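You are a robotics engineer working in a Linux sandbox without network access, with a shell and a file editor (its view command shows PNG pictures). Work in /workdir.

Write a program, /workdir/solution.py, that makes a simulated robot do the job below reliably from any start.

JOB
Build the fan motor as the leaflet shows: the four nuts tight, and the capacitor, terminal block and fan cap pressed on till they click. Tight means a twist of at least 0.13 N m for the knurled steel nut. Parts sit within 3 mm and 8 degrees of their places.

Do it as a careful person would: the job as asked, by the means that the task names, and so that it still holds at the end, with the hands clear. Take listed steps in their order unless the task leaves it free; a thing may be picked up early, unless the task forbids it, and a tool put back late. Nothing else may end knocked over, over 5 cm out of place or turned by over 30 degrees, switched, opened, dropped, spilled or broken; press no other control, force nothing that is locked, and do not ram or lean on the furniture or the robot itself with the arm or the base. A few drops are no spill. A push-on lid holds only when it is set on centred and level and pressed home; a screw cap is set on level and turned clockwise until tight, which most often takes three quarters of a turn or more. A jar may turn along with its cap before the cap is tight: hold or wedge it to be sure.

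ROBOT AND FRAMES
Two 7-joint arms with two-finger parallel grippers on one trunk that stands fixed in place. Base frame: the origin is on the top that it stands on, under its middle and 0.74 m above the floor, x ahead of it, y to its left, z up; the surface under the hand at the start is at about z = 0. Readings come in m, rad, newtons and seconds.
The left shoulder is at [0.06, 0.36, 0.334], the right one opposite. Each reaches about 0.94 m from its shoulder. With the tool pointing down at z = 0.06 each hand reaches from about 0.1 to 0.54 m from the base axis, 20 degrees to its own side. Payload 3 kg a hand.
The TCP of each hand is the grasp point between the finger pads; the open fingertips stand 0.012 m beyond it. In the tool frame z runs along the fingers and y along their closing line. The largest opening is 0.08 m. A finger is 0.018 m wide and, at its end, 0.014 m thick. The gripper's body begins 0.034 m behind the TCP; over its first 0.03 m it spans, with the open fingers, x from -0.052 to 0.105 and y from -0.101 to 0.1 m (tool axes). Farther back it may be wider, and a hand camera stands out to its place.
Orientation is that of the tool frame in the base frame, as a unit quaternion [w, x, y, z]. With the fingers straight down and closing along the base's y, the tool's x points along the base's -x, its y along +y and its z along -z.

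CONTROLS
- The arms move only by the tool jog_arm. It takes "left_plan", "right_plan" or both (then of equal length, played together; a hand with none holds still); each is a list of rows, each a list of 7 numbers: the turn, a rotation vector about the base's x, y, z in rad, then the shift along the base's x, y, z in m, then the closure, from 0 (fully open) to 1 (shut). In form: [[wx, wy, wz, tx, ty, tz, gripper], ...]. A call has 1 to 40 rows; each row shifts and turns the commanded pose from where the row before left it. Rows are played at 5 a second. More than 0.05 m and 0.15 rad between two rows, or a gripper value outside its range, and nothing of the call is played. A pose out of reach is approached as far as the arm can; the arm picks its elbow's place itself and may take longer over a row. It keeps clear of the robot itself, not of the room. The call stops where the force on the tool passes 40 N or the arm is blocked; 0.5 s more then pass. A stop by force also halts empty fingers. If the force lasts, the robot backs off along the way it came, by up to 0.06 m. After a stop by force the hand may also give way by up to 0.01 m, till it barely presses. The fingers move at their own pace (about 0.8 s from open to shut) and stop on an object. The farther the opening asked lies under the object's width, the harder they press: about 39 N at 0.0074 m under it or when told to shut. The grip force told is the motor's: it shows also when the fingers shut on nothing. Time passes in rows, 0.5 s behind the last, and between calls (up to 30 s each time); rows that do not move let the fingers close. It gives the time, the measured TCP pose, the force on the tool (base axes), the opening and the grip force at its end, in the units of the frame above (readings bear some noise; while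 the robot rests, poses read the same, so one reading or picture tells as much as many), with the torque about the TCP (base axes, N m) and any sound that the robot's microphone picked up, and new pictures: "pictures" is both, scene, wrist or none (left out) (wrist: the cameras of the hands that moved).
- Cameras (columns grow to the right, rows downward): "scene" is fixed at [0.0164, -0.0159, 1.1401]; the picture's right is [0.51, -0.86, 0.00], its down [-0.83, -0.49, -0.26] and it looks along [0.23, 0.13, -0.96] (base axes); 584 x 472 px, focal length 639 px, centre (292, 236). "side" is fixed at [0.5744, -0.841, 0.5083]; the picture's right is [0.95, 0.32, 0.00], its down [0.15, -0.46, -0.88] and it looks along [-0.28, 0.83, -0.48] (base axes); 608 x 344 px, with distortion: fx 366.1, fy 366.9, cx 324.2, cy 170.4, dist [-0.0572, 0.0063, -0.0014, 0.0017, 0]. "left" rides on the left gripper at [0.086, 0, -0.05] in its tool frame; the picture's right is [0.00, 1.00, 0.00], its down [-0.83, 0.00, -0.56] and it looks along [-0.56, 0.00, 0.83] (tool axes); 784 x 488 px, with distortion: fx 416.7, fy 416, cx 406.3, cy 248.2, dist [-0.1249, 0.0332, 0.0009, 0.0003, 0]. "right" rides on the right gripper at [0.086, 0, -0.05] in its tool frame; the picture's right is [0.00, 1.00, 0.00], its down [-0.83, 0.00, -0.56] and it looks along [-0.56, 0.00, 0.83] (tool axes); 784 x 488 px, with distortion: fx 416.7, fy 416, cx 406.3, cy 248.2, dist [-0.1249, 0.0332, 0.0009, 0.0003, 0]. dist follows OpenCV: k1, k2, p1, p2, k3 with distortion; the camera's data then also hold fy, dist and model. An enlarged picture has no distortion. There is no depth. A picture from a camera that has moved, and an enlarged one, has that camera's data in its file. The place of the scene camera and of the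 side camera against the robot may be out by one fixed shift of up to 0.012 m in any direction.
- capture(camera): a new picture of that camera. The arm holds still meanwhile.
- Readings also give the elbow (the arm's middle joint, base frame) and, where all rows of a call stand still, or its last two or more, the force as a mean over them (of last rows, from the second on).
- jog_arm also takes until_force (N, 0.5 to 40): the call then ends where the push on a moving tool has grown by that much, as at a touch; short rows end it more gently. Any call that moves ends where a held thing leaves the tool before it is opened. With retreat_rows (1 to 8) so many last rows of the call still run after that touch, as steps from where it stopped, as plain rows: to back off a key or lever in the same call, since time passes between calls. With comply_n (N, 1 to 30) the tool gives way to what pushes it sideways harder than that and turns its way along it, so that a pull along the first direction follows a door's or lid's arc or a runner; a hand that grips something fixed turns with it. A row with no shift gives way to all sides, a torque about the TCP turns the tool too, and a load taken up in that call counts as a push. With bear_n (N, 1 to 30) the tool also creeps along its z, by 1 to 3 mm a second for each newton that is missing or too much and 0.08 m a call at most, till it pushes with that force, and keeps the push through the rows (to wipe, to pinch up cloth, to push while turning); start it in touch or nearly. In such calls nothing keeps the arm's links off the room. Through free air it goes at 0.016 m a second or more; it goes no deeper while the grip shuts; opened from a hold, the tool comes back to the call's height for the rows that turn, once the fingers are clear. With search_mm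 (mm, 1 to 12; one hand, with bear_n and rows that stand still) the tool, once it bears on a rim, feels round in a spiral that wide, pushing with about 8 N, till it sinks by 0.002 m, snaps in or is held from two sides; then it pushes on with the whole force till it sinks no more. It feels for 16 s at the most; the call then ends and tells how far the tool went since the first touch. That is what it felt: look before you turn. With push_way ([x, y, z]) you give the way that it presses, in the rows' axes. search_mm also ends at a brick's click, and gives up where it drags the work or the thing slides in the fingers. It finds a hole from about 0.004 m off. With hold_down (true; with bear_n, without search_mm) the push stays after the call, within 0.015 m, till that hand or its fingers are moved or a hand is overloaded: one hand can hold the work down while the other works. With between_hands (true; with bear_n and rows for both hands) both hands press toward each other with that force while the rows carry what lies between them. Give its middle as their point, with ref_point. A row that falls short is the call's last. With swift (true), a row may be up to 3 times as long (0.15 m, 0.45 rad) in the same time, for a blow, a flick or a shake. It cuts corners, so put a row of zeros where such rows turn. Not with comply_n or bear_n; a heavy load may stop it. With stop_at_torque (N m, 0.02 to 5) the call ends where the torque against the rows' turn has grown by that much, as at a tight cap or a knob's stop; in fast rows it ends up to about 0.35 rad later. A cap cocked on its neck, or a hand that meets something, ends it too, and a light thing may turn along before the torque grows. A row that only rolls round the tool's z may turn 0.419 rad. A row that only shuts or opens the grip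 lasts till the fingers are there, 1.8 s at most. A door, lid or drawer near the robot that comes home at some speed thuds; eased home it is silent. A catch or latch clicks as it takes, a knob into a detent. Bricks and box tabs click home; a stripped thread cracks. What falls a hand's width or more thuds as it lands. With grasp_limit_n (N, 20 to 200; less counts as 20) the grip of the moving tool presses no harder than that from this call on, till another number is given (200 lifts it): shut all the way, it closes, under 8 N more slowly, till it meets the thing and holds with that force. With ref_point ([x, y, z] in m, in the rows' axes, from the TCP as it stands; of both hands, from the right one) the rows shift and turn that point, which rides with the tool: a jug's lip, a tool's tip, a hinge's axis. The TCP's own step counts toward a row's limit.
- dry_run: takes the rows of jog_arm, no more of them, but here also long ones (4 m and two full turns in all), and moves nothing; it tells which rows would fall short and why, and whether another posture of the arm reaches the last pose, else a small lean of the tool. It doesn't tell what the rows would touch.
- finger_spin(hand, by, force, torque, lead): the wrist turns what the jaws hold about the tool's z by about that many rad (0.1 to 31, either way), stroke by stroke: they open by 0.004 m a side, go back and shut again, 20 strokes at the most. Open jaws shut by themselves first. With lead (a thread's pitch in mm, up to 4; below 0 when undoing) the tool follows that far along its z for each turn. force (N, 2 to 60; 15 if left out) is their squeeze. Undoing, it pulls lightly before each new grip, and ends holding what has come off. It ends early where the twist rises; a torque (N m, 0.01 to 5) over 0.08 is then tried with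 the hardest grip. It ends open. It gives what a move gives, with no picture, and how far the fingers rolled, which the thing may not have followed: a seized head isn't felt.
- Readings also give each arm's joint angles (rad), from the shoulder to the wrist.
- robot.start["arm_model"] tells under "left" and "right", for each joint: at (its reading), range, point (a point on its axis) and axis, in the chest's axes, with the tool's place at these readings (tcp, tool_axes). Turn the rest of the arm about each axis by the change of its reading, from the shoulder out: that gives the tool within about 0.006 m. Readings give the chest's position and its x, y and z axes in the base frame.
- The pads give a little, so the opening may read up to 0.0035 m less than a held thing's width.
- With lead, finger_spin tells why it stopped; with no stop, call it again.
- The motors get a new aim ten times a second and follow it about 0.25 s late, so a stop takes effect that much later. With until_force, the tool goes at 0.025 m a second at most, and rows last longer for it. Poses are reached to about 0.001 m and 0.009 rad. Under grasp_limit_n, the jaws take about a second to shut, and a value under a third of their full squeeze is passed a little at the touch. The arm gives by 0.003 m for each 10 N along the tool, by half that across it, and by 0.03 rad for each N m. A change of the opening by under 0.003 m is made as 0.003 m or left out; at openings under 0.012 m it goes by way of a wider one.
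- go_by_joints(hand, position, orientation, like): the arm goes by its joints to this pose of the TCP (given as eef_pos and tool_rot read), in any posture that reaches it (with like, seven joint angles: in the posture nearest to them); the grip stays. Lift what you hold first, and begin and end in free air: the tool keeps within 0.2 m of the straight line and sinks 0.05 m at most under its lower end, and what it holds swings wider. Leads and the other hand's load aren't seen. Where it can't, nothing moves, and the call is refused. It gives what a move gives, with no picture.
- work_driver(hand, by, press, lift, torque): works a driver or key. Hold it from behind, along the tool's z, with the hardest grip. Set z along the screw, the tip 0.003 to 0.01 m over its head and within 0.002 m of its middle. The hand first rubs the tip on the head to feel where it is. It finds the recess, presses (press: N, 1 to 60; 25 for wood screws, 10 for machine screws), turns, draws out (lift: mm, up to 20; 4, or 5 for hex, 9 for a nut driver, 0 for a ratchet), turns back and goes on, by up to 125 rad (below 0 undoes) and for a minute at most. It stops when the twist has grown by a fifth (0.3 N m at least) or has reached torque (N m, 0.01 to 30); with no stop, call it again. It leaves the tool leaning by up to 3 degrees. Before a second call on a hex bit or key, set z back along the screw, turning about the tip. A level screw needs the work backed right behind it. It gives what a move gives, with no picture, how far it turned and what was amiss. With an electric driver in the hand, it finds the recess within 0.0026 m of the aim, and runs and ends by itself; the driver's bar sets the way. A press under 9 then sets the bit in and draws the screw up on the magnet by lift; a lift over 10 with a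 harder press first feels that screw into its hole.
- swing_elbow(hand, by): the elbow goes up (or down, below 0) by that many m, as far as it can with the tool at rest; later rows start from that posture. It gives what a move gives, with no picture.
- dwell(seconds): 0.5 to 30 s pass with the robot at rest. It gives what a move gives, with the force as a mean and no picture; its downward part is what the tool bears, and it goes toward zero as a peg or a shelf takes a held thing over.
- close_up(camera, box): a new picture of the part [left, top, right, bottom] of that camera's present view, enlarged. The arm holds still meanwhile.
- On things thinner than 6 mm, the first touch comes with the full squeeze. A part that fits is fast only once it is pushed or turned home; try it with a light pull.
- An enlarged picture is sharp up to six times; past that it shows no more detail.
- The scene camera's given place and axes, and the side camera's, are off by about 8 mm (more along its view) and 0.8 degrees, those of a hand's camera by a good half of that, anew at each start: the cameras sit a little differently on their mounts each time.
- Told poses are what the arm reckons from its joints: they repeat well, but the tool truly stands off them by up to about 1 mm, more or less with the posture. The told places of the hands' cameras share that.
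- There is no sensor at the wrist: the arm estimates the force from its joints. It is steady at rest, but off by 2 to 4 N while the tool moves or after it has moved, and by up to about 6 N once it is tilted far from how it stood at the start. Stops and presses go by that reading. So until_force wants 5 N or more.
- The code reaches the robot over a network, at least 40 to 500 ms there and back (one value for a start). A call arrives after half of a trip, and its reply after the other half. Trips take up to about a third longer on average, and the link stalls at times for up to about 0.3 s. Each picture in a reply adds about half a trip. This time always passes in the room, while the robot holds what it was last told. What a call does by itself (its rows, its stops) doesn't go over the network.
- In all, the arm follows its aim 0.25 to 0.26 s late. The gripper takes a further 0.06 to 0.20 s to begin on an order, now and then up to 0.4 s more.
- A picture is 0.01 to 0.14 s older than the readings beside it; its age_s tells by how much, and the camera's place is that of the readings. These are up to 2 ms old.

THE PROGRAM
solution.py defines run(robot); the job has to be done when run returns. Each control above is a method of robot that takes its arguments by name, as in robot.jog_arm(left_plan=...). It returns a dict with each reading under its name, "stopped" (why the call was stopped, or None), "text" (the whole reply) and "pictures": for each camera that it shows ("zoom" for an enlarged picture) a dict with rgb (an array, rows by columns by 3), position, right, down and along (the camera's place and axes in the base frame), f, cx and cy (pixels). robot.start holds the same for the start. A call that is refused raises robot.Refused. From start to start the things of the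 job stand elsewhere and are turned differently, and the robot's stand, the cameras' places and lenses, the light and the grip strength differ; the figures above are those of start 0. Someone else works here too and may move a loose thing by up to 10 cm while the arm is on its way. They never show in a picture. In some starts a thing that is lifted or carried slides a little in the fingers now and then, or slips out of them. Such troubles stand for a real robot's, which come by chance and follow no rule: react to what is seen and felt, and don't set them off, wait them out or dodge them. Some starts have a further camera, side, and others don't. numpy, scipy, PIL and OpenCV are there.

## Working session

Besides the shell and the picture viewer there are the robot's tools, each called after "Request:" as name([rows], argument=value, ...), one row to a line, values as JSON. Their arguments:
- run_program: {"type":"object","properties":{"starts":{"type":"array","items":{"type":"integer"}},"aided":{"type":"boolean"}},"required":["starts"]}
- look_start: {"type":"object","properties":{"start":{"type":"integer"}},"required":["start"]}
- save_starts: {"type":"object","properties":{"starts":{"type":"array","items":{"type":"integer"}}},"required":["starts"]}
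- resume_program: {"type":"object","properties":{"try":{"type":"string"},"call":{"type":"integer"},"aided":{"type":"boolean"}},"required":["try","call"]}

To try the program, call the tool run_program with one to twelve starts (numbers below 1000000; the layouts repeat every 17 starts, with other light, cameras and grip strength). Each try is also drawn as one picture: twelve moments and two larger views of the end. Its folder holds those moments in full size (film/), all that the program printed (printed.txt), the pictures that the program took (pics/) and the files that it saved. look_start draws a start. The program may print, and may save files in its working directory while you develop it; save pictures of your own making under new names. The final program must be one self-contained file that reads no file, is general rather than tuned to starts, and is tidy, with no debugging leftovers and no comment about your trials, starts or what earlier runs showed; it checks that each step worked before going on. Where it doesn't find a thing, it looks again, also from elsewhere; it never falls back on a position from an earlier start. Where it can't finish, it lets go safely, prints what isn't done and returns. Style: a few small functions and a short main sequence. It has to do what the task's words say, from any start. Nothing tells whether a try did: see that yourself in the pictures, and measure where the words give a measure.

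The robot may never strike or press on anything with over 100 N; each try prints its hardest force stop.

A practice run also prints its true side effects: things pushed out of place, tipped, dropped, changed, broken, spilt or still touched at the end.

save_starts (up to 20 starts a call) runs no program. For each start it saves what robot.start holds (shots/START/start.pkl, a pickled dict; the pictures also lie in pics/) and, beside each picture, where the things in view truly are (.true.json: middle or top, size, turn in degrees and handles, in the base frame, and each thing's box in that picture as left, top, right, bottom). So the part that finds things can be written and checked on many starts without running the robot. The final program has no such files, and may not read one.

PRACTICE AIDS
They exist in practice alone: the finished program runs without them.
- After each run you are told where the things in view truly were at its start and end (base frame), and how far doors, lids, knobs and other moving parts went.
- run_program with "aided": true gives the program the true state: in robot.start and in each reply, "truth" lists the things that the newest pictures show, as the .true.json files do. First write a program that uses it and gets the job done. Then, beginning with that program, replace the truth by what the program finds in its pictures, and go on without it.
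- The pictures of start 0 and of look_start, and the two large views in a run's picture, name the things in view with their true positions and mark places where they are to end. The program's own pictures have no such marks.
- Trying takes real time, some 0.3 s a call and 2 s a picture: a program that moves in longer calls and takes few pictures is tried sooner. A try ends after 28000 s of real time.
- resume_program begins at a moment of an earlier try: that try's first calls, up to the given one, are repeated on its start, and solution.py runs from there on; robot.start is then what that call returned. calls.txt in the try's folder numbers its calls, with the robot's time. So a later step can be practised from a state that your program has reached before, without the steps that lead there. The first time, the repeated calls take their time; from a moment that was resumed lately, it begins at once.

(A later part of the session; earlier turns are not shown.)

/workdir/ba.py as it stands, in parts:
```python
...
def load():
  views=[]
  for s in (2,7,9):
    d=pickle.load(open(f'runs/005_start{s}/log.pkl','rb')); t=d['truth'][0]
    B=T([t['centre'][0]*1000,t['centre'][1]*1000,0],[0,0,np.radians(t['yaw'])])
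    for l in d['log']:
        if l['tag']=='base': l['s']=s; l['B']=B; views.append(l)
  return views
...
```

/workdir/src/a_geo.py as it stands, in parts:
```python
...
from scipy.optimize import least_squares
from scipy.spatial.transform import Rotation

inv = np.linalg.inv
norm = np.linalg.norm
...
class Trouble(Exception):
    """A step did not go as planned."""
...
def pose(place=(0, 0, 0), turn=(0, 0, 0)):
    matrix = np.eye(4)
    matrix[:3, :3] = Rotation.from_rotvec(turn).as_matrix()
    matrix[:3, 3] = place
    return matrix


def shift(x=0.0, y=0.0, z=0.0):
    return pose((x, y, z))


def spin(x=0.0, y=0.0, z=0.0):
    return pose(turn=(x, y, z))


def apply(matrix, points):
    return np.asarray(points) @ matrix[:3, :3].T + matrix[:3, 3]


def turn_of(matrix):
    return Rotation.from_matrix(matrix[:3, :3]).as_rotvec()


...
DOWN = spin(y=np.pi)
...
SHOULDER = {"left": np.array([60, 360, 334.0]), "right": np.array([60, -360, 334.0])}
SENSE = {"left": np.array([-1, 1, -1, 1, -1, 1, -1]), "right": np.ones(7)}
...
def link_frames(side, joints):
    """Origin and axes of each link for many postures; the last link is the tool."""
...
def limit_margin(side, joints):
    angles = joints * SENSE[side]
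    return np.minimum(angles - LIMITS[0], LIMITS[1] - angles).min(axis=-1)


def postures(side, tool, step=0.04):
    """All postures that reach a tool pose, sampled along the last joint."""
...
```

```bash
cd /workdir; cat > tmp/t.py <<'E'
import sys; sys.path.insert(0,'src')
from a_geo import *
import time
np.set_printoptions(precision=2,suppress=True,linewidth=160)
T=shift(400,100,200)@spin(z=0.5)@DOWN
Q=postures('right',T); print(np.c_[Q,link_frames('right',Q)[3][0]][::2])
for yaw in np.arange(-3,3.2,0.5):
  T=shift(205,330,55)@spin(z=yaw)@DOWN
  for side in ('left','right'):
    Q=postures(side,T,0.02)
    if len(Q):
        m=limit_margin(side,Q); i=m.argmax(); print(side,yaw,len(Q),Q[i],m[i].round(2),link_frames(side,Q[i])[3][0])
E
python3 tmp/t.py
```

```text
[[   2.19    1.32   -1.61    2.01    1.33    1.5    -0.32  -50.45  -63.41  414.59]
 [   2.18    1.01   -1.46    2.04    1.09    1.24   -0.24  -29.34  -90.06  494.66]
 [   2.15    0.82   -1.36    2.05    0.93    1.1    -0.16   -4.55 -113.05  537.75]
 [   2.1     0.67   -1.26    2.07    0.78    1.     -0.08   19.66 -133.5   565.8 ]
 [   2.02    0.55   -1.16    2.08    0.65    0.93    0.     42.65 -152.03  585.22]
 [   1.93    0.46   -1.04    2.1     0.52    0.87    0.08   64.44 -169.12  598.97]
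 [   1.8     0.38   -0.9     2.11    0.4     0.83    0.16   85.22 -185.12  608.67]
 [   1.63    0.31   -0.71    2.11    0.28    0.81    0.24  105.23 -200.33  615.29]
 [   1.38    0.27   -0.46    2.12    0.17    0.79    0.32  124.72 -214.98  619.39]
 [   1.08    0.24   -0.15    2.12    0.05    0.78    0.4   143.92 -229.29  621.29]
 [   0.74    0.24    0.19    2.12   -0.07    0.78    0.48  163.08 -243.44  621.15]
 [   0.45    0.27    0.5     2.12   -0.18    0.79    0.56  182.43 -257.62  618.94]
 [   0.21    0.32    0.74    2.11   -0.3     0.81    0.64  202.24 -271.98  614.51]
 [   0.05    0.39    0.92    2.11   -0.42    0.84    0.72  222.77 -286.71  607.49]
 [  -0.08    0.47    1.06    2.1    -0.54    0.88    0.8   244.33 -301.96  597.28]
 [  -0.17    0.57    1.18    2.08   -0.67    0.94    0.88  267.28 -317.88  582.84]
 [  -0.24    0.69    1.27    2.07   -0.8     1.01    0.96  292.03 -334.53  562.42]
 [  -0.29    0.84    1.37    2.05   -0.95    1.12    1.04  319.03 -351.72  532.74]
 [  -0.32    1.04    1.48    2.03   -1.12    1.27    1.12  348.68 -368.48  486.5 ]
 [  -0.32    1.4     1.65    2.01   -1.38    1.56    1.2   380.45 -378.6   394.24]
 [  -0.95   -1.14    1.62    2.03    1.2     1.35   -0.28  -41.1   -77.31  462.56]
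 [  -0.97   -0.9     1.74    2.04    1.01    1.16   -0.2   -16.97 -101.93  518.76]
 [  -1.02   -0.74    1.83    2.06    0.85    1.04   -0.12    7.7  -123.55  553.13]
 [  -1.08   -0.61    1.93    2.08    0.71    0.96   -0.04   31.32 -142.97  576.36]
 [  -1.16   -0.5     2.04    2.09    0.59    0.9     0.04   53.69 -160.73  592.68]
 [  -1.27   -0.42    2.16    2.1     0.46    0.85    0.12   74.94 -177.24  604.25]
 [  -1.42   -0.34    2.33    2.11    0.34    0.82    0.2    95.31 -192.81  612.32]
 [  -1.63   -0.29    2.55    2.12    0.22    0.8     0.28  115.02 -207.71  617.63]
 [  -1.9    -0.25    2.83    2.12    0.11    0.79    0.36  134.34 -222.17  620.6 ]
 [  -2.7    -0.27   -2.64    2.12   -0.18    0.79    0.56  182.43 -257.62  618.94]
 [   2.86   -0.84   -1.77    2.05   -0.95    1.12    1.04  319.03 -351.72  532.74]
 [   2.82   -1.04   -1.66    2.03   -1.12    1.27    1.12  348.68 -368.48  486.5 ]
 [   2.82   -1.4    -1.5     2.01   -1.38    1.56    1.2   380.45 -378.6   394.24]]
left -3.0 68 [ 0.16  0.11  0.24  2.96  2.78 -0.08  0.9 ] 0.07 [[171.15 322.12 638.75]]
right -3.0 97 [ 1.36  0.85 -0.    1.53  0.    0.77 -1.92] 0.87 [[119.8  -74.82 481.51]]
left -2.5 68 [ 0.16  0.11  0.24  2.96  2.78 -0.08  1.4 ] 0.07 [[171.15 322.12 638.75]]
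right -2.5 97 [ 1.36  0.85 -0.    1.53  0.    0.77 -2.42] 0.87 [[119.8  -74.82 481.51]]
left -2.0 68 [ 0.16  0.11  0.24  2.96  2.78 -0.08  1.9 ] 0.07 [[171.15 322.12 638.75]]
right -2.0 97 [ 1.17  0.86  0.23  1.52 -0.25  0.78 -2.78] 0.86 [[156.46 -83.13 477.88]]
left -1.5 68 [ 0.16  0.11  0.24  2.96  2.78 -0.08  2.4 ] 0.07 [[171.15 322.12 638.75]]
right -1.5 61 [ 0.75  1.08  0.81  1.48 -0.88  0.98 -2.98] 0.64 [[ 243.46 -108.67  433.17]]
left -1.0 68 [ 0.16  0.11  0.24  2.96  2.78 -0.08  2.9 ] 0.07 [[171.15 322.12 638.75]]
right -1.0 56 [ 0.55  1.39  1.22  1.44 -1.33  1.25 -3.36] 0.28 [[ 288.12 -128.21  363.94]]
left -0.5 51 [ 0.16  0.11  0.24  2.96  2.78 -0.08  3.4 ] 0.07 [[171.15 322.12 638.75]]
right -0.5 61 [ 1.99  1.08 -0.82  1.47  0.89  0.98  1.42] 0.64 [[ -8.24 -55.98 431.85]]
left 0.0 47 [ 0.25  0.11 -0.25  2.96 -2.78 -0.08  2.78] 0.07 [[176.95 351.   638.8 ]]
right 0.0 101 [ 1.56  0.87 -0.24  1.52  0.26  0.78  1.22] 0.85 [[ 82.03 -67.53 477.66]]
left 0.5 69 [ 0.16  0.11  0.24  2.96  2.78 -0.08 -1.88] 0.07 [[171.09 322.04 638.76]]
right 0.5 101 [ 1.37  0.85 -0.01  1.53  0.01  0.77  0.86] 0.87 [[118.97 -74.65 481.51]]
left 1.0 55 [ 0.16  0.11  0.24  2.96  2.78 -0.08 -1.38] 0.07 [[171.09 322.04 638.76]]
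right 1.0 101 [ 1.37  0.85 -0.01  1.53  0.01  0.77  0.36] 0.87 [[118.97 -74.65 481.51]]
left 1.5 45 [ 0.16  0.11  0.24  2.96  2.78 -0.08 -0.88] 0.07 [[171.09 322.04 638.76]]
right 1.5 101 [ 1.37  0.85 -0.01  1.53  0.01  0.77 -0.14] 0.87 [[118.97 -74.65 481.51]]
left 2.0 70 [ 0.16  0.11  0.24  2.96  2.78 -0.08 -0.38] 0.07 [[171.09 322.04 638.76]]
right 2.0 101 [ 1.37  0.85 -0.01  1.53  0.01  0.77 -0.64] 0.87 [[118.97 -74.65 481.51]]
left 2.5 70 [ 0.16  0.11  0.24  2.96  2.78 -0.08  0.12] 0.07 [[171.09 322.04 638.76]]
right 2.5 101 [ 1.37  0.85 -0.01  1.53  0.01  0.77 -1.14] 0.87 [[118.97 -74.65 481.51]]
left 3.0 70 [ 0.16  0.11  0.24  2.96  2.78 -0.08  0.62] 0.07 [[171.09 322.04 638.76]]
right 3.0 101 [ 1.37  0.85 -0.01  1.53  0.01  0.77 -1.64] 0.87 [[118.97 -74.65 481.51]]
```

```bash
cd /workdir; cat > tmp/x1.py <<'E'
np.set_printoptions(precision=3,suppress=True,linewidth=160)
def quat(T):
    x,y,z,w=Rotation.from_matrix(T[:3,:3]).as_quat(); return [w,x,y,z]
def extra(r):
    for l in r['text'].split('\n'):
        if not l.startswith(('time_s','left_','right_','chest','stops so','left joints allow','right joints allow','pictures','head')): print('   >',l[:300])
def run(robot):
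    r=robot.jog_arm(left_plan=[[0,0,0,-0.03,0,-0.012,0]]*4,right_plan=[[0,0,0,-0.03,-0.03,-0.005,0]]*4)
    st={'r':r}
    def go(side,T,pick=None):
        Q=postures(side,T,0.02); m=limit_margin(side,Q)
        q=Q[m.argmax()] if pick is None else Q[pick(Q,link_frames(side,Q)[3][0]).argmax()]
        q0=np.array(st['r'][side+'_joint angles']); t0=st['r']['time_s']
        try: r=robot.go_by_joints(hand=side,position=list(T[:3,3]/1000),orientation=quat(T),like=list(q))
        except robot.Refused as e: print('REFUSED',side,T[:3,3],e); return
        st['r']=r; q1=np.array(r[side+'_joint angles'])
        print(side,T[:3,3],'dt',round(r['time_s']-t0,2),'maxd',abs(q-q0).max().round(2),'norm',norm(q-q0).round(2),'\n   ask',q,'\n   got',q1,np.array(r[side+'_eef_pos'])*1000,r['stopped']); extra(r)
    def jog(side,d,n):
        t0=st['r']['time_s']
        r=st['r']=robot.jog_arm(**{side+'_plan':[[0,0,0]+list(np.array(d)/1000/n)+[0]]*n}); print('   jog',d,np.array(r[side+'_joint angles']),np.array(r[side+'_elbow'])*1000,round(r['time_s']-t0,2)); extra(r)
    go('right',shift(350,-300,220)@DOWN)
    jog('right',[0,0,-80],4); jog('right',[0,0,80],4); jog('right',[0,0,0],10)
    go('right',shift(350,-300,220)@DOWN,lambda Q,e:-abs(e[:,1]+200)+(Q[:,1]>0)*1000)
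    jog('right',[0,0,-80],4); jog('right',[0,0,80],4); jog('right',[0,0,0],10)
    go('right',shift(350,-300,220)@spin(z=3.1)@DOWN)
    go('right',shift(350,100,220)@spin(z=0.5)@DOWN)
    go('right',shift(350,-300,220)@DOWN)
    go('left',shift(205,330,170)@spin(z=-3)@DOWN)
    jog('left',[0,0,-70],4); jog('left',[0,0,70],4)
    go('left',shift(400,400,220)@DOWN)
    go('left',shift(640,100,120)@DOWN)
    go('left',shift(400,400,220)@DOWN)
    go('left',shift(290,125,30)@DOWN)
    go('left',shift(400,400,220)@DOWN)
    go('left',shift(350,-300,220)@DOWN)
    go('left',shift(560,400,400)@DOWN)
E
cat src/a_geo.py tmp/x1.py > solution.py
```

```text
(no output)
```

Request:
run_program(starts=[6], aided=true)

```text
start 6: the program crashed; ended at 33 s after 12 calls; force stops 0; side effects: none; picture: runs/006_start6/film.png
truly, at the start (base frame, m): motor base middle [0.29, 0.09, 0.041], turned -90.0 degrees; ball bearing middle [0.288, 0.377, 0.017], turned -85.0 degrees; ball bearing middle [0.295, 0.298, 0.017], turned -85.0 degrees; small wound stator middle [0.447, 0.426, 0.027], turned 92.0 degrees; rotor middle [0.37, 0.358, 0.058], turned -162.0 degrees; distance sleeve middle [0.204, 0.421, 0.034], turned -85.0 degrees; distance sleeve middle [0.21, 0.361, 0.034], turned -85.0 degrees; distance sleeve middle [0.215, 0.301, 0.034], turned -85.0 degrees; distance sleeve middle [0.22, 0.241, 0.034], turned -85.0 degrees; end shield middle [0.411, -0.035, 0.014], turned 91.0 degrees; white fan middle [0.385, -0.241, 0.014], turned -90.0 degrees; knurled steel nut middle [0.129, -0.216, 0.007], turned -135.0 degrees; knurled steel nut middle [0.29, -0.234, 0.013], turned -161.0 degrees; knurled steel nut middle [0.152, 0.025, 0.007], turned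 16.0 degrees; knurled steel nut middle [0.217, -0.262, 0.013], turned -90.0 degrees; capacitor middle [0.176, 0.151, 0.013], turned -56.0 degrees
truly, at the end (base frame, m): motor base middle [0.29, 0.09, 0.041], turned -90.0 degrees; ball bearing middle [0.288, 0.377, 0.017], turned -85.0 degrees; ball bearing middle [0.295, 0.298, 0.017], turned -85.0 degrees; small wound stator middle [0.447, 0.426, 0.027], turned 92.0 degrees; rotor middle [0.37, 0.358, 0.058], turned -162.0 degrees; distance sleeve middle [0.204, 0.421, 0.034], turned -85.0 degrees; distance sleeve middle [0.21, 0.361, 0.034], turned -85.0 degrees; distance sleeve middle [0.215, 0.301, 0.034], turned -85.0 degrees; distance sleeve middle [0.22, 0.241, 0.034], turned -85.0 degrees; end shield middle [0.411, -0.035, 0.014], turned 91.0 degrees; white fan middle [0.385, -0.241, 0.014], turned -90.0 degrees; knurled steel nut middle [0.129, -0.216, 0.007], turned -135.0 degrees; knurled steel nut middle [0.29, -0.234, 0.013], turned -161.0 degrees; knurled steel nut middle [0.152, 0.025, 0.007], turned 16.0 degrees; knurled steel nut middle [0.217, -0.262, 0.013], turned -90.0 degrees; capacitor middle [0.176, 0.151, 0.013], turned -56.0 degrees
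REFUSED right [ 350. -300.  220.] it found no way there; nothing moved
   jog [0, 0, -80] [ 0.321 -0.229  0.019  2.724  0.007  0.646  0.335] [  68.1 -356.   661. ] 2.6
   jog [0, 0, 80] [ 0.319 -0.403  0.023  2.642  0.01   0.901  0.333] [  13.9 -373.   656.8] 1.5
   jog [0, 0, 0] [ 0.319 -0.401  0.023  2.642  0.01   0.901  0.333] [  13.9 -373.   656.8] 2.7
right [ 350. -300.  220.] dt 5.3 maxd 2.29 norm 3.64 
   ask [ 2.599  0.891 -2.266  2.937  0.77   1.03  -0.36 ] 
   got [ 2.552  0.93  -2.22   2.929  0.817  1.072 -0.396] [ 350.  -300.1  220.1] None
   jog [0, 0, -80] [ 2.403  0.703 -1.904  2.965  1.061  0.777 -0.499] [ -24.  -179.   591.9] 1.5
   jog [0, 0, 80] [ 2.522  0.974 -2.189  2.927  0.855  1.103 -0.426] [ -92.  -169.   551.1] 1.6
   jog [0, 0, 0] [ 2.52   0.969 -2.185  2.927  0.857  1.101 -0.426] [ -90.9 -169.2  552. ] 2.7
right [ 350. -300.  220.] dt 8.0 maxd 4.31 norm 6.55 
   ask [-1.786  1.529  1.934  2.868 -1.209  1.626 -2.   ] 
   got [-1.038  0.75   1.571  2.506 -0.541  1.52  -1.703] [ 309.8 -201.2  170.8] stopped (right hand): the arm was blocked (forearm on something outside); the commanded pose is now the measured one
   > the right forearm leant on something, up to 116 N
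   > hardest press of base, trunk or arm so far: 72 N
   > stopped (right hand): the arm was blocked (forearm on something outside); the commanded pose is now the measured one
right [350. 100. 220.] dt 4.7 maxd 2.82 norm 2.98 
   ask [-0.334  0.804  1.479  2.144 -0.919  1.124  1.12 ] 
   got [-0.325  0.747  1.452  2.147 -0.867  1.089  1.093] [350.8  99.8 219.8] None
   > hardest press of base, trunk or arm so far: 72 N
REFUSED right [ 350. -300.  220.] it found no way there; nothing moved
Traceback (most recent call last):
  File "solution.py", line 127, in run
    go('left',shift(205,330,170)@spin(z=-3)@DOWN)
    ~~^^^^^^^^^^^^^^^^^^^^^^^^^^^^^^^^^^^^^^^^^^^
  File "solution.py", line 111, in go
    q=Q[m.argmax()] if pick is None else Q[pick(Q,link_frames(side,Q)[3][0]).argmax()]
        ~~~~~~~~^^
ValueError: attempt to get argmax of an empty sequence
```

```bash
cd /workdir
python3 - <<'E'
import pickle,numpy as np
np.set_printoptions(precision=2,suppress=True,linewidth=160)
for s in range(17):
    d=pickle.load(open(f'/workdir/shots/{s}/start.pkl','rb'))
    print(s,*[ (np.array(d[h+'_eef_pos'])*1000).round() for h in ('left','right')],*[np.array(d[h+'_joint angles']) for h in ('left','right')], d['left_finger_gap'], {k:round(d['pictures']['left'][k]) for k in ('f','cx','cy')}, d['pictures']['left']['rgb'].shape, d['pictures']['right']['rgb'].shape)
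print({k:v for k,v in d['pictures']['left'].items() if k!='rgb'}); print(d.keys())
L=pickle.load(open('/workdir/runs/005_start2/log.pkl','rb'))['log']
for l in L[:8]: print(l['tag'],{k:v for k,v in l['pic'].items() if k!='rgb'},l['pic']['rgb'].shape)
E
```

```text
0 [500. 449. 288.] [526. -34. 261.] [-0.22 -0.24  0.02  2.46  0.01  0.93 -0.2 ] [ 0.52  0.14  0.09  2.09 -0.02  0.92  0.62] 0.0802 {'f': 417, 'cx': 406, 'cy': 248} (488, 784, 3) (488, 784, 3)
1 [320. 101. 322.] [ 376. -167.  342.] [ 0.64 -0.56  0.13  2.64  0.08  1.06  0.72] [ 0.4  -0.56  0.14  2.59  0.08  1.11  0.48] 0.08 {'f': 417, 'cx': 406, 'cy': 248} (488, 784, 3) (488, 784, 3)
2 [407. 264. 334.] [ 394. -116.  360.] [ 0.18 -0.59  0.08  2.63  0.05  1.1   0.23] [ 0.44 -0.43  0.17  2.44  0.08  1.14  0.56] 0.0799 {'f': 417, 'cx': 406, 'cy': 248} (488, 784, 3) (488, 784, 3)
3 [519. 426. 262.] [407. -50. 357.] [-0.18 -0.16  0.03  2.44  0.01  0.85 -0.15] [ 0.54 -0.27  0.18  2.29  0.05  1.11  0.69] 0.08 {'f': 417, 'cx': 406, 'cy': 248} (488, 784, 3) (488, 784, 3)
4 [374. 402. 286.] [612.  24. 287.] [-0.2  -0.7   0.07  2.83  0.05  1.   -0.17] [ 0.86  0.43 -0.3   1.61  0.14  1.12  0.53] 0.0801 {'f': 417, 'cx': 406, 'cy': 248} (488, 784, 3) (488, 784, 3)
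5 [403. 270. 314.] [ 557. -131.  302.] [ 0.14 -0.59  0.12  2.68  0.07  1.05  0.2 ] [ 0.35  0.03  0.08  2.11 -0.    1.    0.43] 0.0799 {'f': 417, 'cx': 406, 'cy': 248} (488, 784, 3) (488, 784, 3)
6 [515. 344. 299.] [ 550. -109.  296.] [ 0.03 -0.24  0.    2.42  0.    0.95  0.03] [ 0.39  0.05  0.08  2.11 -0.01  0.99  0.48] 0.0802 {'f': 417, 'cx': 406, 'cy': 248} (488, 784, 3) (488, 784, 3)
7 [408.  51. 357.] [ 394. -333.  364.] [ 0.56 -0.27  0.16  2.3   0.05  1.11  0.69] [ 0.01 -0.7   0.06  2.63  0.04  1.21  0.04] 0.0799 {'f': 417, 'cx': 406, 'cy': 248} (488, 784, 3) (488, 784, 3)
8 [560. 359. 302.] [ 594. -232.  309.] [-0.01 -0.11  0.01  2.28  0.    0.97  0.  ] [ 0.15  0.03  0.09  2.1  -0.    1.02  0.24] 0.08 {'f': 417, 'cx': 406, 'cy': 248} (488, 784, 3) (488, 784, 3)
9 [365. 188. 328.] [ 546. -122.  286.] [ 0.37 -0.62  0.13  2.67  0.09  1.09  0.44] [ 0.38  0.03  0.08  2.15 -0.    0.95  0.46] 0.0801 {'f': 417, 'cx': 406, 'cy': 248} (488, 784, 3) (488, 784, 3)
10 [424. 365. 363.] [ 542. -101.  296.] [ 0.   -0.6  -0.01  2.56 -0.01  1.18 -0.01] [ 0.41  0.04  0.08  2.12 -0.    0.98  0.5 ] 0.08 {'f': 417, 'cx': 406, 'cy': 248} (488, 784, 3) (488, 784, 3)
11 [353. 210. 328.] [330. -64. 333.] [ 0.36 -0.7   0.11  2.72  0.08  1.12  0.41] [ 0.65 -0.46  0.17  2.53  0.08  1.06  0.76] 0.0799 {'f': 417, 'cx': 406, 'cy': 248} (488, 784, 3) (488, 784, 3)
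12 [400. 475. 368.] [410.  -3. 341.] [-0.27 -0.62 -0.05  2.57 -0.03  1.2  -0.3 ] [ 0.7  -0.15  0.09  2.21  0.02  1.07  0.78] 0.08 {'f': 417, 'cx': 406, 'cy': 248} (488, 784, 3) (488, 784, 3)
13 [380. 154. 352.] [ 381. -153.  361.] [ 0.34 -0.54  0.21  2.54  0.12  1.13  0.47] [ 0.4  -0.54  0.15  2.52  0.08  1.16  0.5 ] 0.08 {'f': 417, 'cx': 406, 'cy': 248} (488, 784, 3) (488, 784, 3)
14 [413. 254. 367.] [402. -81. 355.] [ 0.31 -0.59 -0.02  2.54 -0.01  1.18  0.3 ] [ 0.47 -0.34  0.2   2.37  0.07  1.11  0.62] 0.0799 {'f': 417, 'cx': 406, 'cy': 248} (488, 784, 3) (488, 784, 3)
15 [399. 276. 340.] [558. -51. 286.] [ 0.08 -0.64  0.15  2.65  0.1   1.13  0.16] [ 0.48  0.16  0.07  1.99 -0.02  0.99  0.57] 0.08 {'f': 417, 'cx': 406, 'cy': 248} (488, 784, 3) (488, 784, 3)
16 [452. 175. 313.] [ 417. -249.  355.] [ 0.99 -0.37 -0.52  2.46 -0.21  1.02  0.61] [ 0.43 -0.56 -0.12  2.56 -0.07  1.15  0.36] 0.0799 {'f': 417, 'cx': 406, 'cy': 248} (488, 784, 3) (488, 784, 3)
{'position': array([0.37, 0.17, 0.36]), 'right': array([0., 1., 0.]), 'down': array([ 0.83, -0.  ,  0.56]), 'along': array([ 0.56, -0.  , -0.83]), 'f': 416.7, 'cx': 406.3, 'cy': 248.2, 'fy': 416.0, 'dist': array([-0.12,  0.03,  0.  ,  0.  ,  0.  ]), 'model': 'radial', 'age_s': 0.027}
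dict_keys(['stopped', 'text', 'time_s', 'left_eef_pos', 'left_tool_rot', 'left_wrist_force', 'left_moment', 'left_finger_gap', 'left_grasp_force', 'left_joint angles', 'left_elbow', 'right_eef_pos', 'right_tool_rot', 'right_wrist_force', 'right_moment', 'right_finger_gap', 'right_grasp_force', 'right_joint angles', 'right_elbow', 'chest position', 'chest axes', 'pictures', 'arm_model'])
finger {'position': array([0.29, 0.42, 0.3 ]), 'right': array([ 0.,  1., -0.]), 'down': array([ 0.83, -0.  ,  0.56]), 'along': array([ 0.56, -0.  , -0.83]), 'f': 1118.8, 'cx': 990.8, 'cy': -222.9, 'age_s': 0.024} (488, 784, 3)
finger {'position': array([0.29, 0.42, 0.3 ]), 'right': array([ 0.,  1., -0.]), 'down': array([ 0.83, -0.  ,  0.56]), 'along': array([ 0.56, -0.  , -0.83]), 'f': 1121.8, 'cx': -199.7, 'cy': -223.2, 'age_s': 0.044} (488, 784, 3)
survey {'position': array([0.4 , 0.42, 0.36]), 'right': array([-0.,  1., -0.]), 'down': array([ 1.,  0., -0.]), 'along': array([-0., -0., -1.]), 'f': 416.7, 'cx': 406.3, 'cy': 248.2, 'fy': 416.0, 'dist': array([-0.12,  0.03,  0.  ,  0.  ,  0.  ]), 'model': 'radial', 'age_s': 0.018} (488, 784, 3)
survey {'position': array([0.36, 0.1 , 0.36]), 'right': array([-0.,  1., -0.]), 'down': array([ 1.,  0., -0.]), 'along': array([-0., -0., -1.]), 'f': 416.7, 'cx': 406.3, 'cy': 248.2, 'fy': 416.0, 'dist': array([-0.12,  0.03,  0.  ,  0.  ,  0.  ]), 'model': 'radial', 'age_s': 0.034} (488, 784, 3)
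survey {'position': array([0.24, 0.12, 0.34]), 'right': array([ 0.23, -0.97,  0.  ]), 'down': array([-0.93, -0.22,  0.29]), 'along': array([-0.29, -0.07, -0.96]), 'f': 416.7, 'cx': 406.3, 'cy': 248.2, 'fy': 416.0, 'dist': array([-0.12,  0.03,  0.  ,  0.  ,  0.  ]), 'model': 'radial', 'age_s': 0.039} (488, 784, 3)
base {'position': array([0.51, 0.09, 0.24]), 'right': array([ 0.01, -1.  , -0.  ]), 'down': array([-0.83, -0.01,  0.56]), 'along': array([-0.56, -0.  , -0.83]), 'f': 849.2, 'cx': 394.9, 'cy': 243.8, 'age_s': 0.033} (488, 784, 3)
base {'position': array([0.37, 0.09, 0.26]), 'right': array([ 0., -1.,  0.]), 'down': array([-1.  , -0.  ,  0.05]), 'along': array([-0.05, -0.  , -1.  ]), 'f': 751.3, 'cx': 391.7, 'cy': 245.9, 'age_s': 0.017} (488, 784, 3)
base {'position': array([0.46, 0.2 , 0.24]), 'right': array([ 0.74, -0.67, -0.  ]), 'down': array([-0.55, -0.61,  0.56]), 'along': array([-0.38, -0.42, -0.83]), 'f': 845.9, 'cx': 391.7, 'cy': 247.1, 'age_s': 0.043} (488, 784, 3)
```

```bash
cd /workdir; cat >> src/a_geo.py <<'E'


def follow(side, joints, tool):
    """The postures that many postures turn into when the tool is jogged to a nearby pose."""
    for _ in range(4):
        frames = link_frames(side, joints)
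        tip, axes = frames[-1]
        hinges = [turned[:, :, 1 if i % 2 else 2] * SENSE[side][i] for i, (_, turned) in enumerate(frames)]
        rates = np.stack([np.c_[np.cross(hinge, tip - place) / 300, hinge]
                          for hinge, (place, _) in zip(hinges, frames)], axis=-1)
        twist = Rotation.from_matrix(tool[:3, :3] @ axes.transpose(0, 2, 1)).as_rotvec()
        error = np.c_[(tool[:3, 3] - tip) / 300, twist]
        joints = joints + (np.linalg.pinv(rates, 1e-3) @ error[..., None])[..., 0]
    return joints, norm(error, axis=1) < 0.003


def between(start, goal, pace, turn_pace=0.12):
    """Evenly spaced poses after start up to goal."""
    step, turn = goal[:3, 3] - start[:3, 3], turn_of(goal @ inv(start))
    count = int(max(1, np.ceil(norm(step) / pace), np.ceil(norm(turn) / turn_pace)))
    origin = shift(*-start[:3, 3]) @ start
    return [pose(start[:3, 3] + step * k / count, turn * k / count) @ origin for k in range(1, count + 1)]

E
sed -i 's/^from scipy.spatial.transform import Rotation/from scipy.spatial import cKDTree\nfrom scipy.spatial.transform import Rotation/' src/a_geo.py
cat > src/b_solid.py <<'E'

# ---------------------------------------------------------------- solids

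def spaced(low, high, step):
    return np.linspace(low, high, int(np.ceil((high - low) / step)) + 1)


def slab(start, way, low, high):
    """The stretch of start + t * way that lies between low and high."""
    with np.errstate(divide="ignore", invalid="ignore"):
        first, second = (low - start) / way, (high - start) / way
    return np.fmin(first, second), np.fmax(first, second)


class Box:
    def __init__(self, x, y, z):
        self.low, self.high = np.array([x, y, z], float).T

    def cloud(self, step):
        grid = np.stack(np.meshgrid(*[spaced(*ends, step) for ends in zip(self.low, self.high)]), -1).reshape(-1, 3)
        return grid[((grid == self.low) | (grid == self.high)).any(axis=1)]

    def gap(self, points):
        beyond = np.maximum(self.low - points, points - self.high)
        return norm(np.maximum(beyond, 0), axis=-1) + np.minimum(beyond.max(axis=-1), 0)

    def hides(self, points, eye):
        enter, leave = slab(points, eye - points, self.low + 0.3, self.high - 0.3)
        return np.maximum(enter.max(axis=1), 0) < np.minimum(leave.min(axis=1), 1)


class Tube:
    def __init__(self, z, outer, inner=0.0, at=(0, 0)):
        self.z, self.outer, self.inner, self.at = z, outer, inner, np.array(at, float)

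    def cloud(self, step):
        rims = [(self.outer, z) for z in spaced(*self.z, step)]
        rims += [(r, z) for r in spaced(self.inner, self.outer, step)[:-1] for z in self.z]
        return np.array([(*self.at + r * np.array([np.cos(a), np.sin(a)]), z) for r, z in rims
                         for a in spaced(0, 2 * np.pi, min(1.0, step / max(r, 1)))[1:]])

    def hides(self, points, eye):
        start, way = points[:, :2] - self.at, (eye - points)[:, :2]
        enter, leave = slab(points[:, 2], eye[2] - points[:, 2], self.z[0] + 0.3, self.z[1] - 0.3)
        square = (way ** 2).sum(axis=1) + 1e-9
        nearest = -(start * way).sum(axis=1) / square
        half = np.sqrt(np.maximum(nearest ** 2 - ((start ** 2).sum(axis=1) - (self.outer - 0.3) ** 2) / square, 0))
        enter, leave = np.maximum(enter, nearest - half).clip(0, 1), np.minimum(leave, nearest + half).clip(0, 1)
        widest = np.maximum(*[norm(start + t[:, None] * way, axis=1) for t in (enter, leave)])
        return (enter < leave) & (widest > (self.inner + 0.3 if self.inner else -1))


def cloud_of(solids, step):
    return np.vstack([solid.cloud(step) for solid in solids])


def fingers(opening):
    """The fingers in the tool frame."""
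    spans = [((-9, 9), 14.5, (2, 12)), ((-10, 10), 19, (-12, 2)), ((-10.5, 10.5), 26, (-34, -12))]
    return [Box(x, sorted([s * opening / 2, s * (opening / 2 + thick)]), z) for x, thick, z in spans for s in (1, -1)]


HAND = [Box((-22, 22), (-102, 102), (-50, -34)), Box((-32, 32), (-104, 104), (-127, -44)),
        Box((-52, -32), (-40, 40), (-90, -44)), Box((32, 105), (-24, 24), (-80, -34))]

# Balls that cover the arm: link, place in that link (of the right arm; the left one is its mirror image), radius.
BALLS = np.array(
    [(0, 0, 0, z, 62) for z in (-170, -110)] + [(0, 0, y, 0, 60) for y in (-75, 0, 75)]
    + [(1, 0, 0, z, 62) for z in (110, 180, 250)] + [(3, 0, y, 0, 58) for y in (-58, 0, 58)]
    + [(3, -82, 0, z, 58) for z in (70, 160)]
    + [(4, 0, 50, -180, 44), (4, 0, 85, -120, 34), (4, 0, 92, -65, 36), (4, 0, 80, 0, 52), (4, 0, 5, 0, 54)]
    + [(5, -88, 0, z, 50) for z in (-32, 15, 65)]
    + [(6, 0, y, -66, 40) for y in (-72, -36, 0, 36, 72)] + [(6, 80, 0, -56, 32)]
    + [(6, 0, y, -8, 22) for y in (-42, 0, 42)], float)
TRUNK_BALLS, WRIST_BALLS, HAND_BALLS = slice(0, 5), slice(14, None), slice(21, None)


def ball_places(side, joints):
    frames = link_frames(side, joints)
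    mirror = [1, SENSE[side][0], 1]
    return np.stack([frames[int(link)][0] + frames[int(link)][1] @ np.multiply(place, mirror)
                     for link, *place, _ in BALLS], axis=1)


def ball_gaps(places, radii, other_places, other_radii):
    return (norm(places[:, :, None] - other_places[:, None], axis=-1) - radii[:, None] - other_radii).min(axis=(1, 2))


def room_cloud(leaflet):
    """The robot's stand and the room, which is laid out round the leaflet; the tightest case while that is unknown."""
    x, (right, left) = (470, (90, -110)) if leaflet is None else (leaflet[0, 3], (leaflet[1, 3],) * 2)
    left, right = left + 615, right - 670
    stand = [Tube((0, 60), 58), Box((-82, 85), (-32, 32), (88, 117))]
    stand += [Tube((z, z + 100), 28, at=(-0.16 * (z - 60), 0)) for z in range(60, 800, 100)]
    stand += [Tube((0, 140), 92, at=(x0, y0)) for x0 in (52, -5) for y0 in (360, -360)]
    walls = [Box((x + 180, x + 180), (right - 300, left), (0, 800)), Box((-400, x + 180), (left, left), (0, 800)),
             Box((-400, x - 200), (right, right), (0, 800)), Box((x - 60, x + 180), (right, left), (585, 620)),
             Box((x + 10, x + 180), (right, left), (555, 555))]
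    board = np.array([(0.72 * z, y, z) for z in spaced(0, 265, 8) for y in spaced(-222, 222, 8)])
    cloth = Box((0, 180), (-520, -240), (0, 140)).cloud(12)
    frames = [shift(x, y) for y in (-110, 90)] if leaflet is None else [leaflet]
    return np.vstack([cloud_of(stand, 10), cloud_of(walls, 25)] + [apply(f, np.vstack([board, cloth])) for f in frames])

E
cat > src/c_arm.py <<'E'

# ---------------------------------------------------------------- moving the arms

TRAVEL_HEIGHT = 210
FULL_OPENING = 80


class Arm:
    """One arm with its gripper and its camera."""

    def __init__(self, cell, side):
        self.cell, self.side = cell, side
        self.opening = FULL_OPENING
        self.load = None
        self.lens = cell.reply["pictures"][side]
        self.told_mount = inv(self.tool) @ camera_pose(self.lens)
        self.mount_error = np.eye(4)

    def read(self, name):
        return np.array(self.cell.reply[f"{self.side}_{name}"], float)

    @property
    def tool(self):
        return pose(self.read("eef_pos") * 1000, Rotation.from_quat(np.roll(self.read("tool_rot"), -1)).as_rotvec())

    @property
    def joints(self):
        return self.read("joint angles")

    @property
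    def gap(self):
        return 1000 * float(self.read("finger_gap"))

    @property
    def other(self):
        return next(arm for arm in self.cell.arms if arm is not self)

    def jog(self, steps, **options):
        """Plays (turn, shift) steps and tells why the call was stopped, if it was."""
        rows = [[*map(float, turn), *map(float, np.divide(step, 1000)), 1 - self.opening / FULL_OPENING]
                for turn, step in steps]
        return self.cell.call("jog_arm", **{f"{self.side}_plan": rows}, **options)["stopped"]

    def stay(self, rows=1, **options):
        return self.jog([((0, 0, 0), (0, 0, 0))] * rows, **options)

    def slide(self, goal, pace, **options):
        """Moves straight towards a pose, pace mm a row."""
        tools = [self.tool] + between(self.tool, goal, pace)
        steps = [(turn_of(b @ inv(a)), b[:3, 3] - a[:3, 3]) for a, b in zip(tools, tools[1:])]
        for first in range(0, len(steps), 40):
            stopped = self.jog(steps[first:first + 40], **options)
            if stopped:
                return stopped
        return None

    def move(self, goal, pace=30, within=3.0):
        """Moves straight to a pose through free air, and corrects what is left over."""
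        for _ in range(3):
            stopped = self.slide(goal, pace)
            if stopped:
                raise Trouble(stopped)
            if norm(self.tool[:3, 3] - goal[:3, 3]) < within:
                return
        if norm(self.tool[:3, 3] - goal[:3, 3]) > 3:
            raise Trouble(f"the {self.side} hand fell short")

    def grip(self, opening, **options):
        self.opening = float(np.clip(opening, 0, FULL_OPENING))
        self.stay(**options)

    def clearance(self, joints, obstacles, whole_hand):
        """How far postures keep from the obstacles, from the other arm and from the arm's own trunk."""
        places, radii = ball_places(self.side, joints), BALLS[:, 4]
        moving = slice(TRUNK_BALLS.stop, None if whole_hand else HAND_BALLS.start)
        gaps = [(obstacles.query(places[:, moving], distance_upper_bound=120)[0] - radii[moving]).min(axis=1),
                (places[:, moving, 2] - radii[moving]).min(axis=1) - 6,
                ball_gaps(places, radii, ball_places(self.other.side, self.other.joints), radii) - 10,
                ball_gaps(places[:, WRIST_BALLS], radii[WRIST_BALLS], places[:, TRUNK_BALLS], radii[TRUNK_BALLS])]
        if whole_hand and self.load:
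            tip, axes = link_frames(self.side, joints)[-1]
            load = tip[:, None] + apply(self.load.in_hand, self.load.shape.hull) @ axes.transpose(0, 2, 1)
            gaps += [obstacles.query(load, distance_upper_bound=60)[0].min(axis=1), load[..., 2].min(axis=1)]
        return np.min(gaps, axis=0)

    def way_is_free(self, start, goal, obstacles):
        joints = np.linspace(start, goal, int(abs(goal - start).max() / 0.06) + 3)
        tips = link_frames(self.side, joints)[-1][0]
        if tips[:, 2].min() < min(tips[0, 2], tips[-1, 2]) - 40:
            return False
        gaps = self.clearance(joints, obstacles, True)
        return gaps.min() >= min(20, gaps[0] - 2, gaps[-1] - 2)

    def route(self, goal, obstacles):
        """Postures that lead from the present one to the goal by straight lines of the joints."""
        start = self.joints
        if self.way_is_free(start, goal, obstacles):
            return [goal]
        vias = np.array([np.array([q1, q2, 0, q4, 0, np.pi - q2 - q4, 0]) * SENSE[self.side]
                         for q1 in spaced(-0.6, 1.6, 0.28) for q2, q4 in ((-0.5, 2.75), (-0.2, 2.55), (0.1, 2.25))])
        vias = np.vstack([vias + np.eye(7)[6] * q7 for q7 in (start[6], (start[6] + goal[6]) / 2, goal[6])])
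        vias = vias[np.argsort(norm(vias - start, axis=1) + norm(vias - goal, axis=1))]
        vias = vias[self.clearance(vias, obstacles, True) > 20]
        firsts, lasts = [], []
        for via in vias:
            firsts += [via] * self.way_is_free(start, via, obstacles)
            lasts += [via] * self.way_is_free(via, goal, obstacles)
            if firsts and lasts and firsts[-1] is via is lasts[-1]:
                return [via, goal]
        pairs = itertools.product(firsts[:6], lasts[:6])
        return next(([*pair, goal] for pair in pairs if self.way_is_free(*pair, obstacles)), None)

    def travel(self, route):
        """Follows a route in hops that are short enough to be taken straight."""
        for goal in route:
            start = self.joints
            for hop in np.linspace(start, goal, int(norm((goal - start) * [1, 1, 1, 1, 1, 1, 0.4]) / 1.2) + 2)[1:]:
                tip, axes = link_frames(self.side, hop)[-1]
                turn = np.roll(Rotation.from_matrix(axes[0]).as_quat(), 1)
                reply = self.cell.call("go_by_joints", hand=self.side, position=(tip[0] / 1000).tolist(),
                                       orientation=turn.tolist(), like=hop.tolist())
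                if reply["stopped"]:
                    raise Trouble(reply["stopped"])

    def strain(self, joints):
        """Low for an upright, relaxed posture."""
        elbow = link_frames(self.side, joints)[3][0]
        return (0.5 * abs(joints[:, 2]) + 0.5 * abs(joints[:, 4]) + (660 - elbow[:, 2]) / 500
                + 4 * np.maximum(0.3 - limit_margin(self.side, joints), 0))

    def postures_for(self, path, obstacles):
        """Postures at a path's first pose from which all of it can be jogged, and their strain."""
        first = postures(self.side, path[0], 0.02)
        if len(first):
            first = first[np.argsort(self.strain(first))[:48:2]]
            first = first[self.clearance(first, obstacles, True) > 10]
        joints, worst = first, np.zeros(len(first))
        for tool in [path[0]] + [tool for a, b in zip(path, path[1:]) for tool in between(a, b, 40, 0.3)]:
            if not len(joints):
                break
            joints, reached = follow(self.side, joints, tool)
            good = reached & (limit_margin(self.side, joints) > 0.05) & (self.clearance(joints, obstacles, False) > 8)
            first, joints, worst = first[good], joints[good], np.maximum(worst, self.strain(joints))[good]
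        return first, worst

    def plans(self, choices, obstacles):
        """From (cost, path) choices, the (cost, path, posture) plans that the arm can carry out, best first."""
        found = []
        for cost, path in sorted(choices, key=lambda choice: choice[0]):
            if len(found) >= 4 and cost + 0.3 > min(plan[0] for plan in found):
                break
            first, strain = self.postures_for(path, obstacles)
            if len(first):
                costs = cost + strain + 0.1 * norm(first - self.joints, axis=1)
                found.append((costs.min(), path, first[costs.argmin()]))
        return sorted(found, key=lambda plan: plan[0])

    def reach(self, choices):
        """Goes to the first pose of the best path that can be had, and returns that path."""
        obstacles = cKDTree(self.cell.obstacles())
        for _, path, joints in self.plans(choices, obstacles)[:8]:
            route = self.route(joints, obstacles)
            try:
                if route:
                    self.travel(route)
                    return path
            except self.cell.robot.Refused:
                continue
        raise Trouble(f"out of the {self.side} arm's reach")

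    def rest(self):
        """Makes room for the other arm."""
        outward = -SENSE[self.side][0]
        choices = [(2 * (0.9 - bearing), [shift(*SHOULDER[self.side][:2]) @ spin(z=outward * bearing)
                                          @ shift(310, 0, 250) @ DOWN]) for bearing in spaced(0, 0.9, 0.15)]
        self.reach(choices)


def camera_pose(data):
    axes = np.c_[data["right"], data["down"], data["along"]]
    return pose(np.array(data["position"]) * 1000, Rotation.from_matrix(axes).as_rotvec())

E
```

```text
(no output)
```

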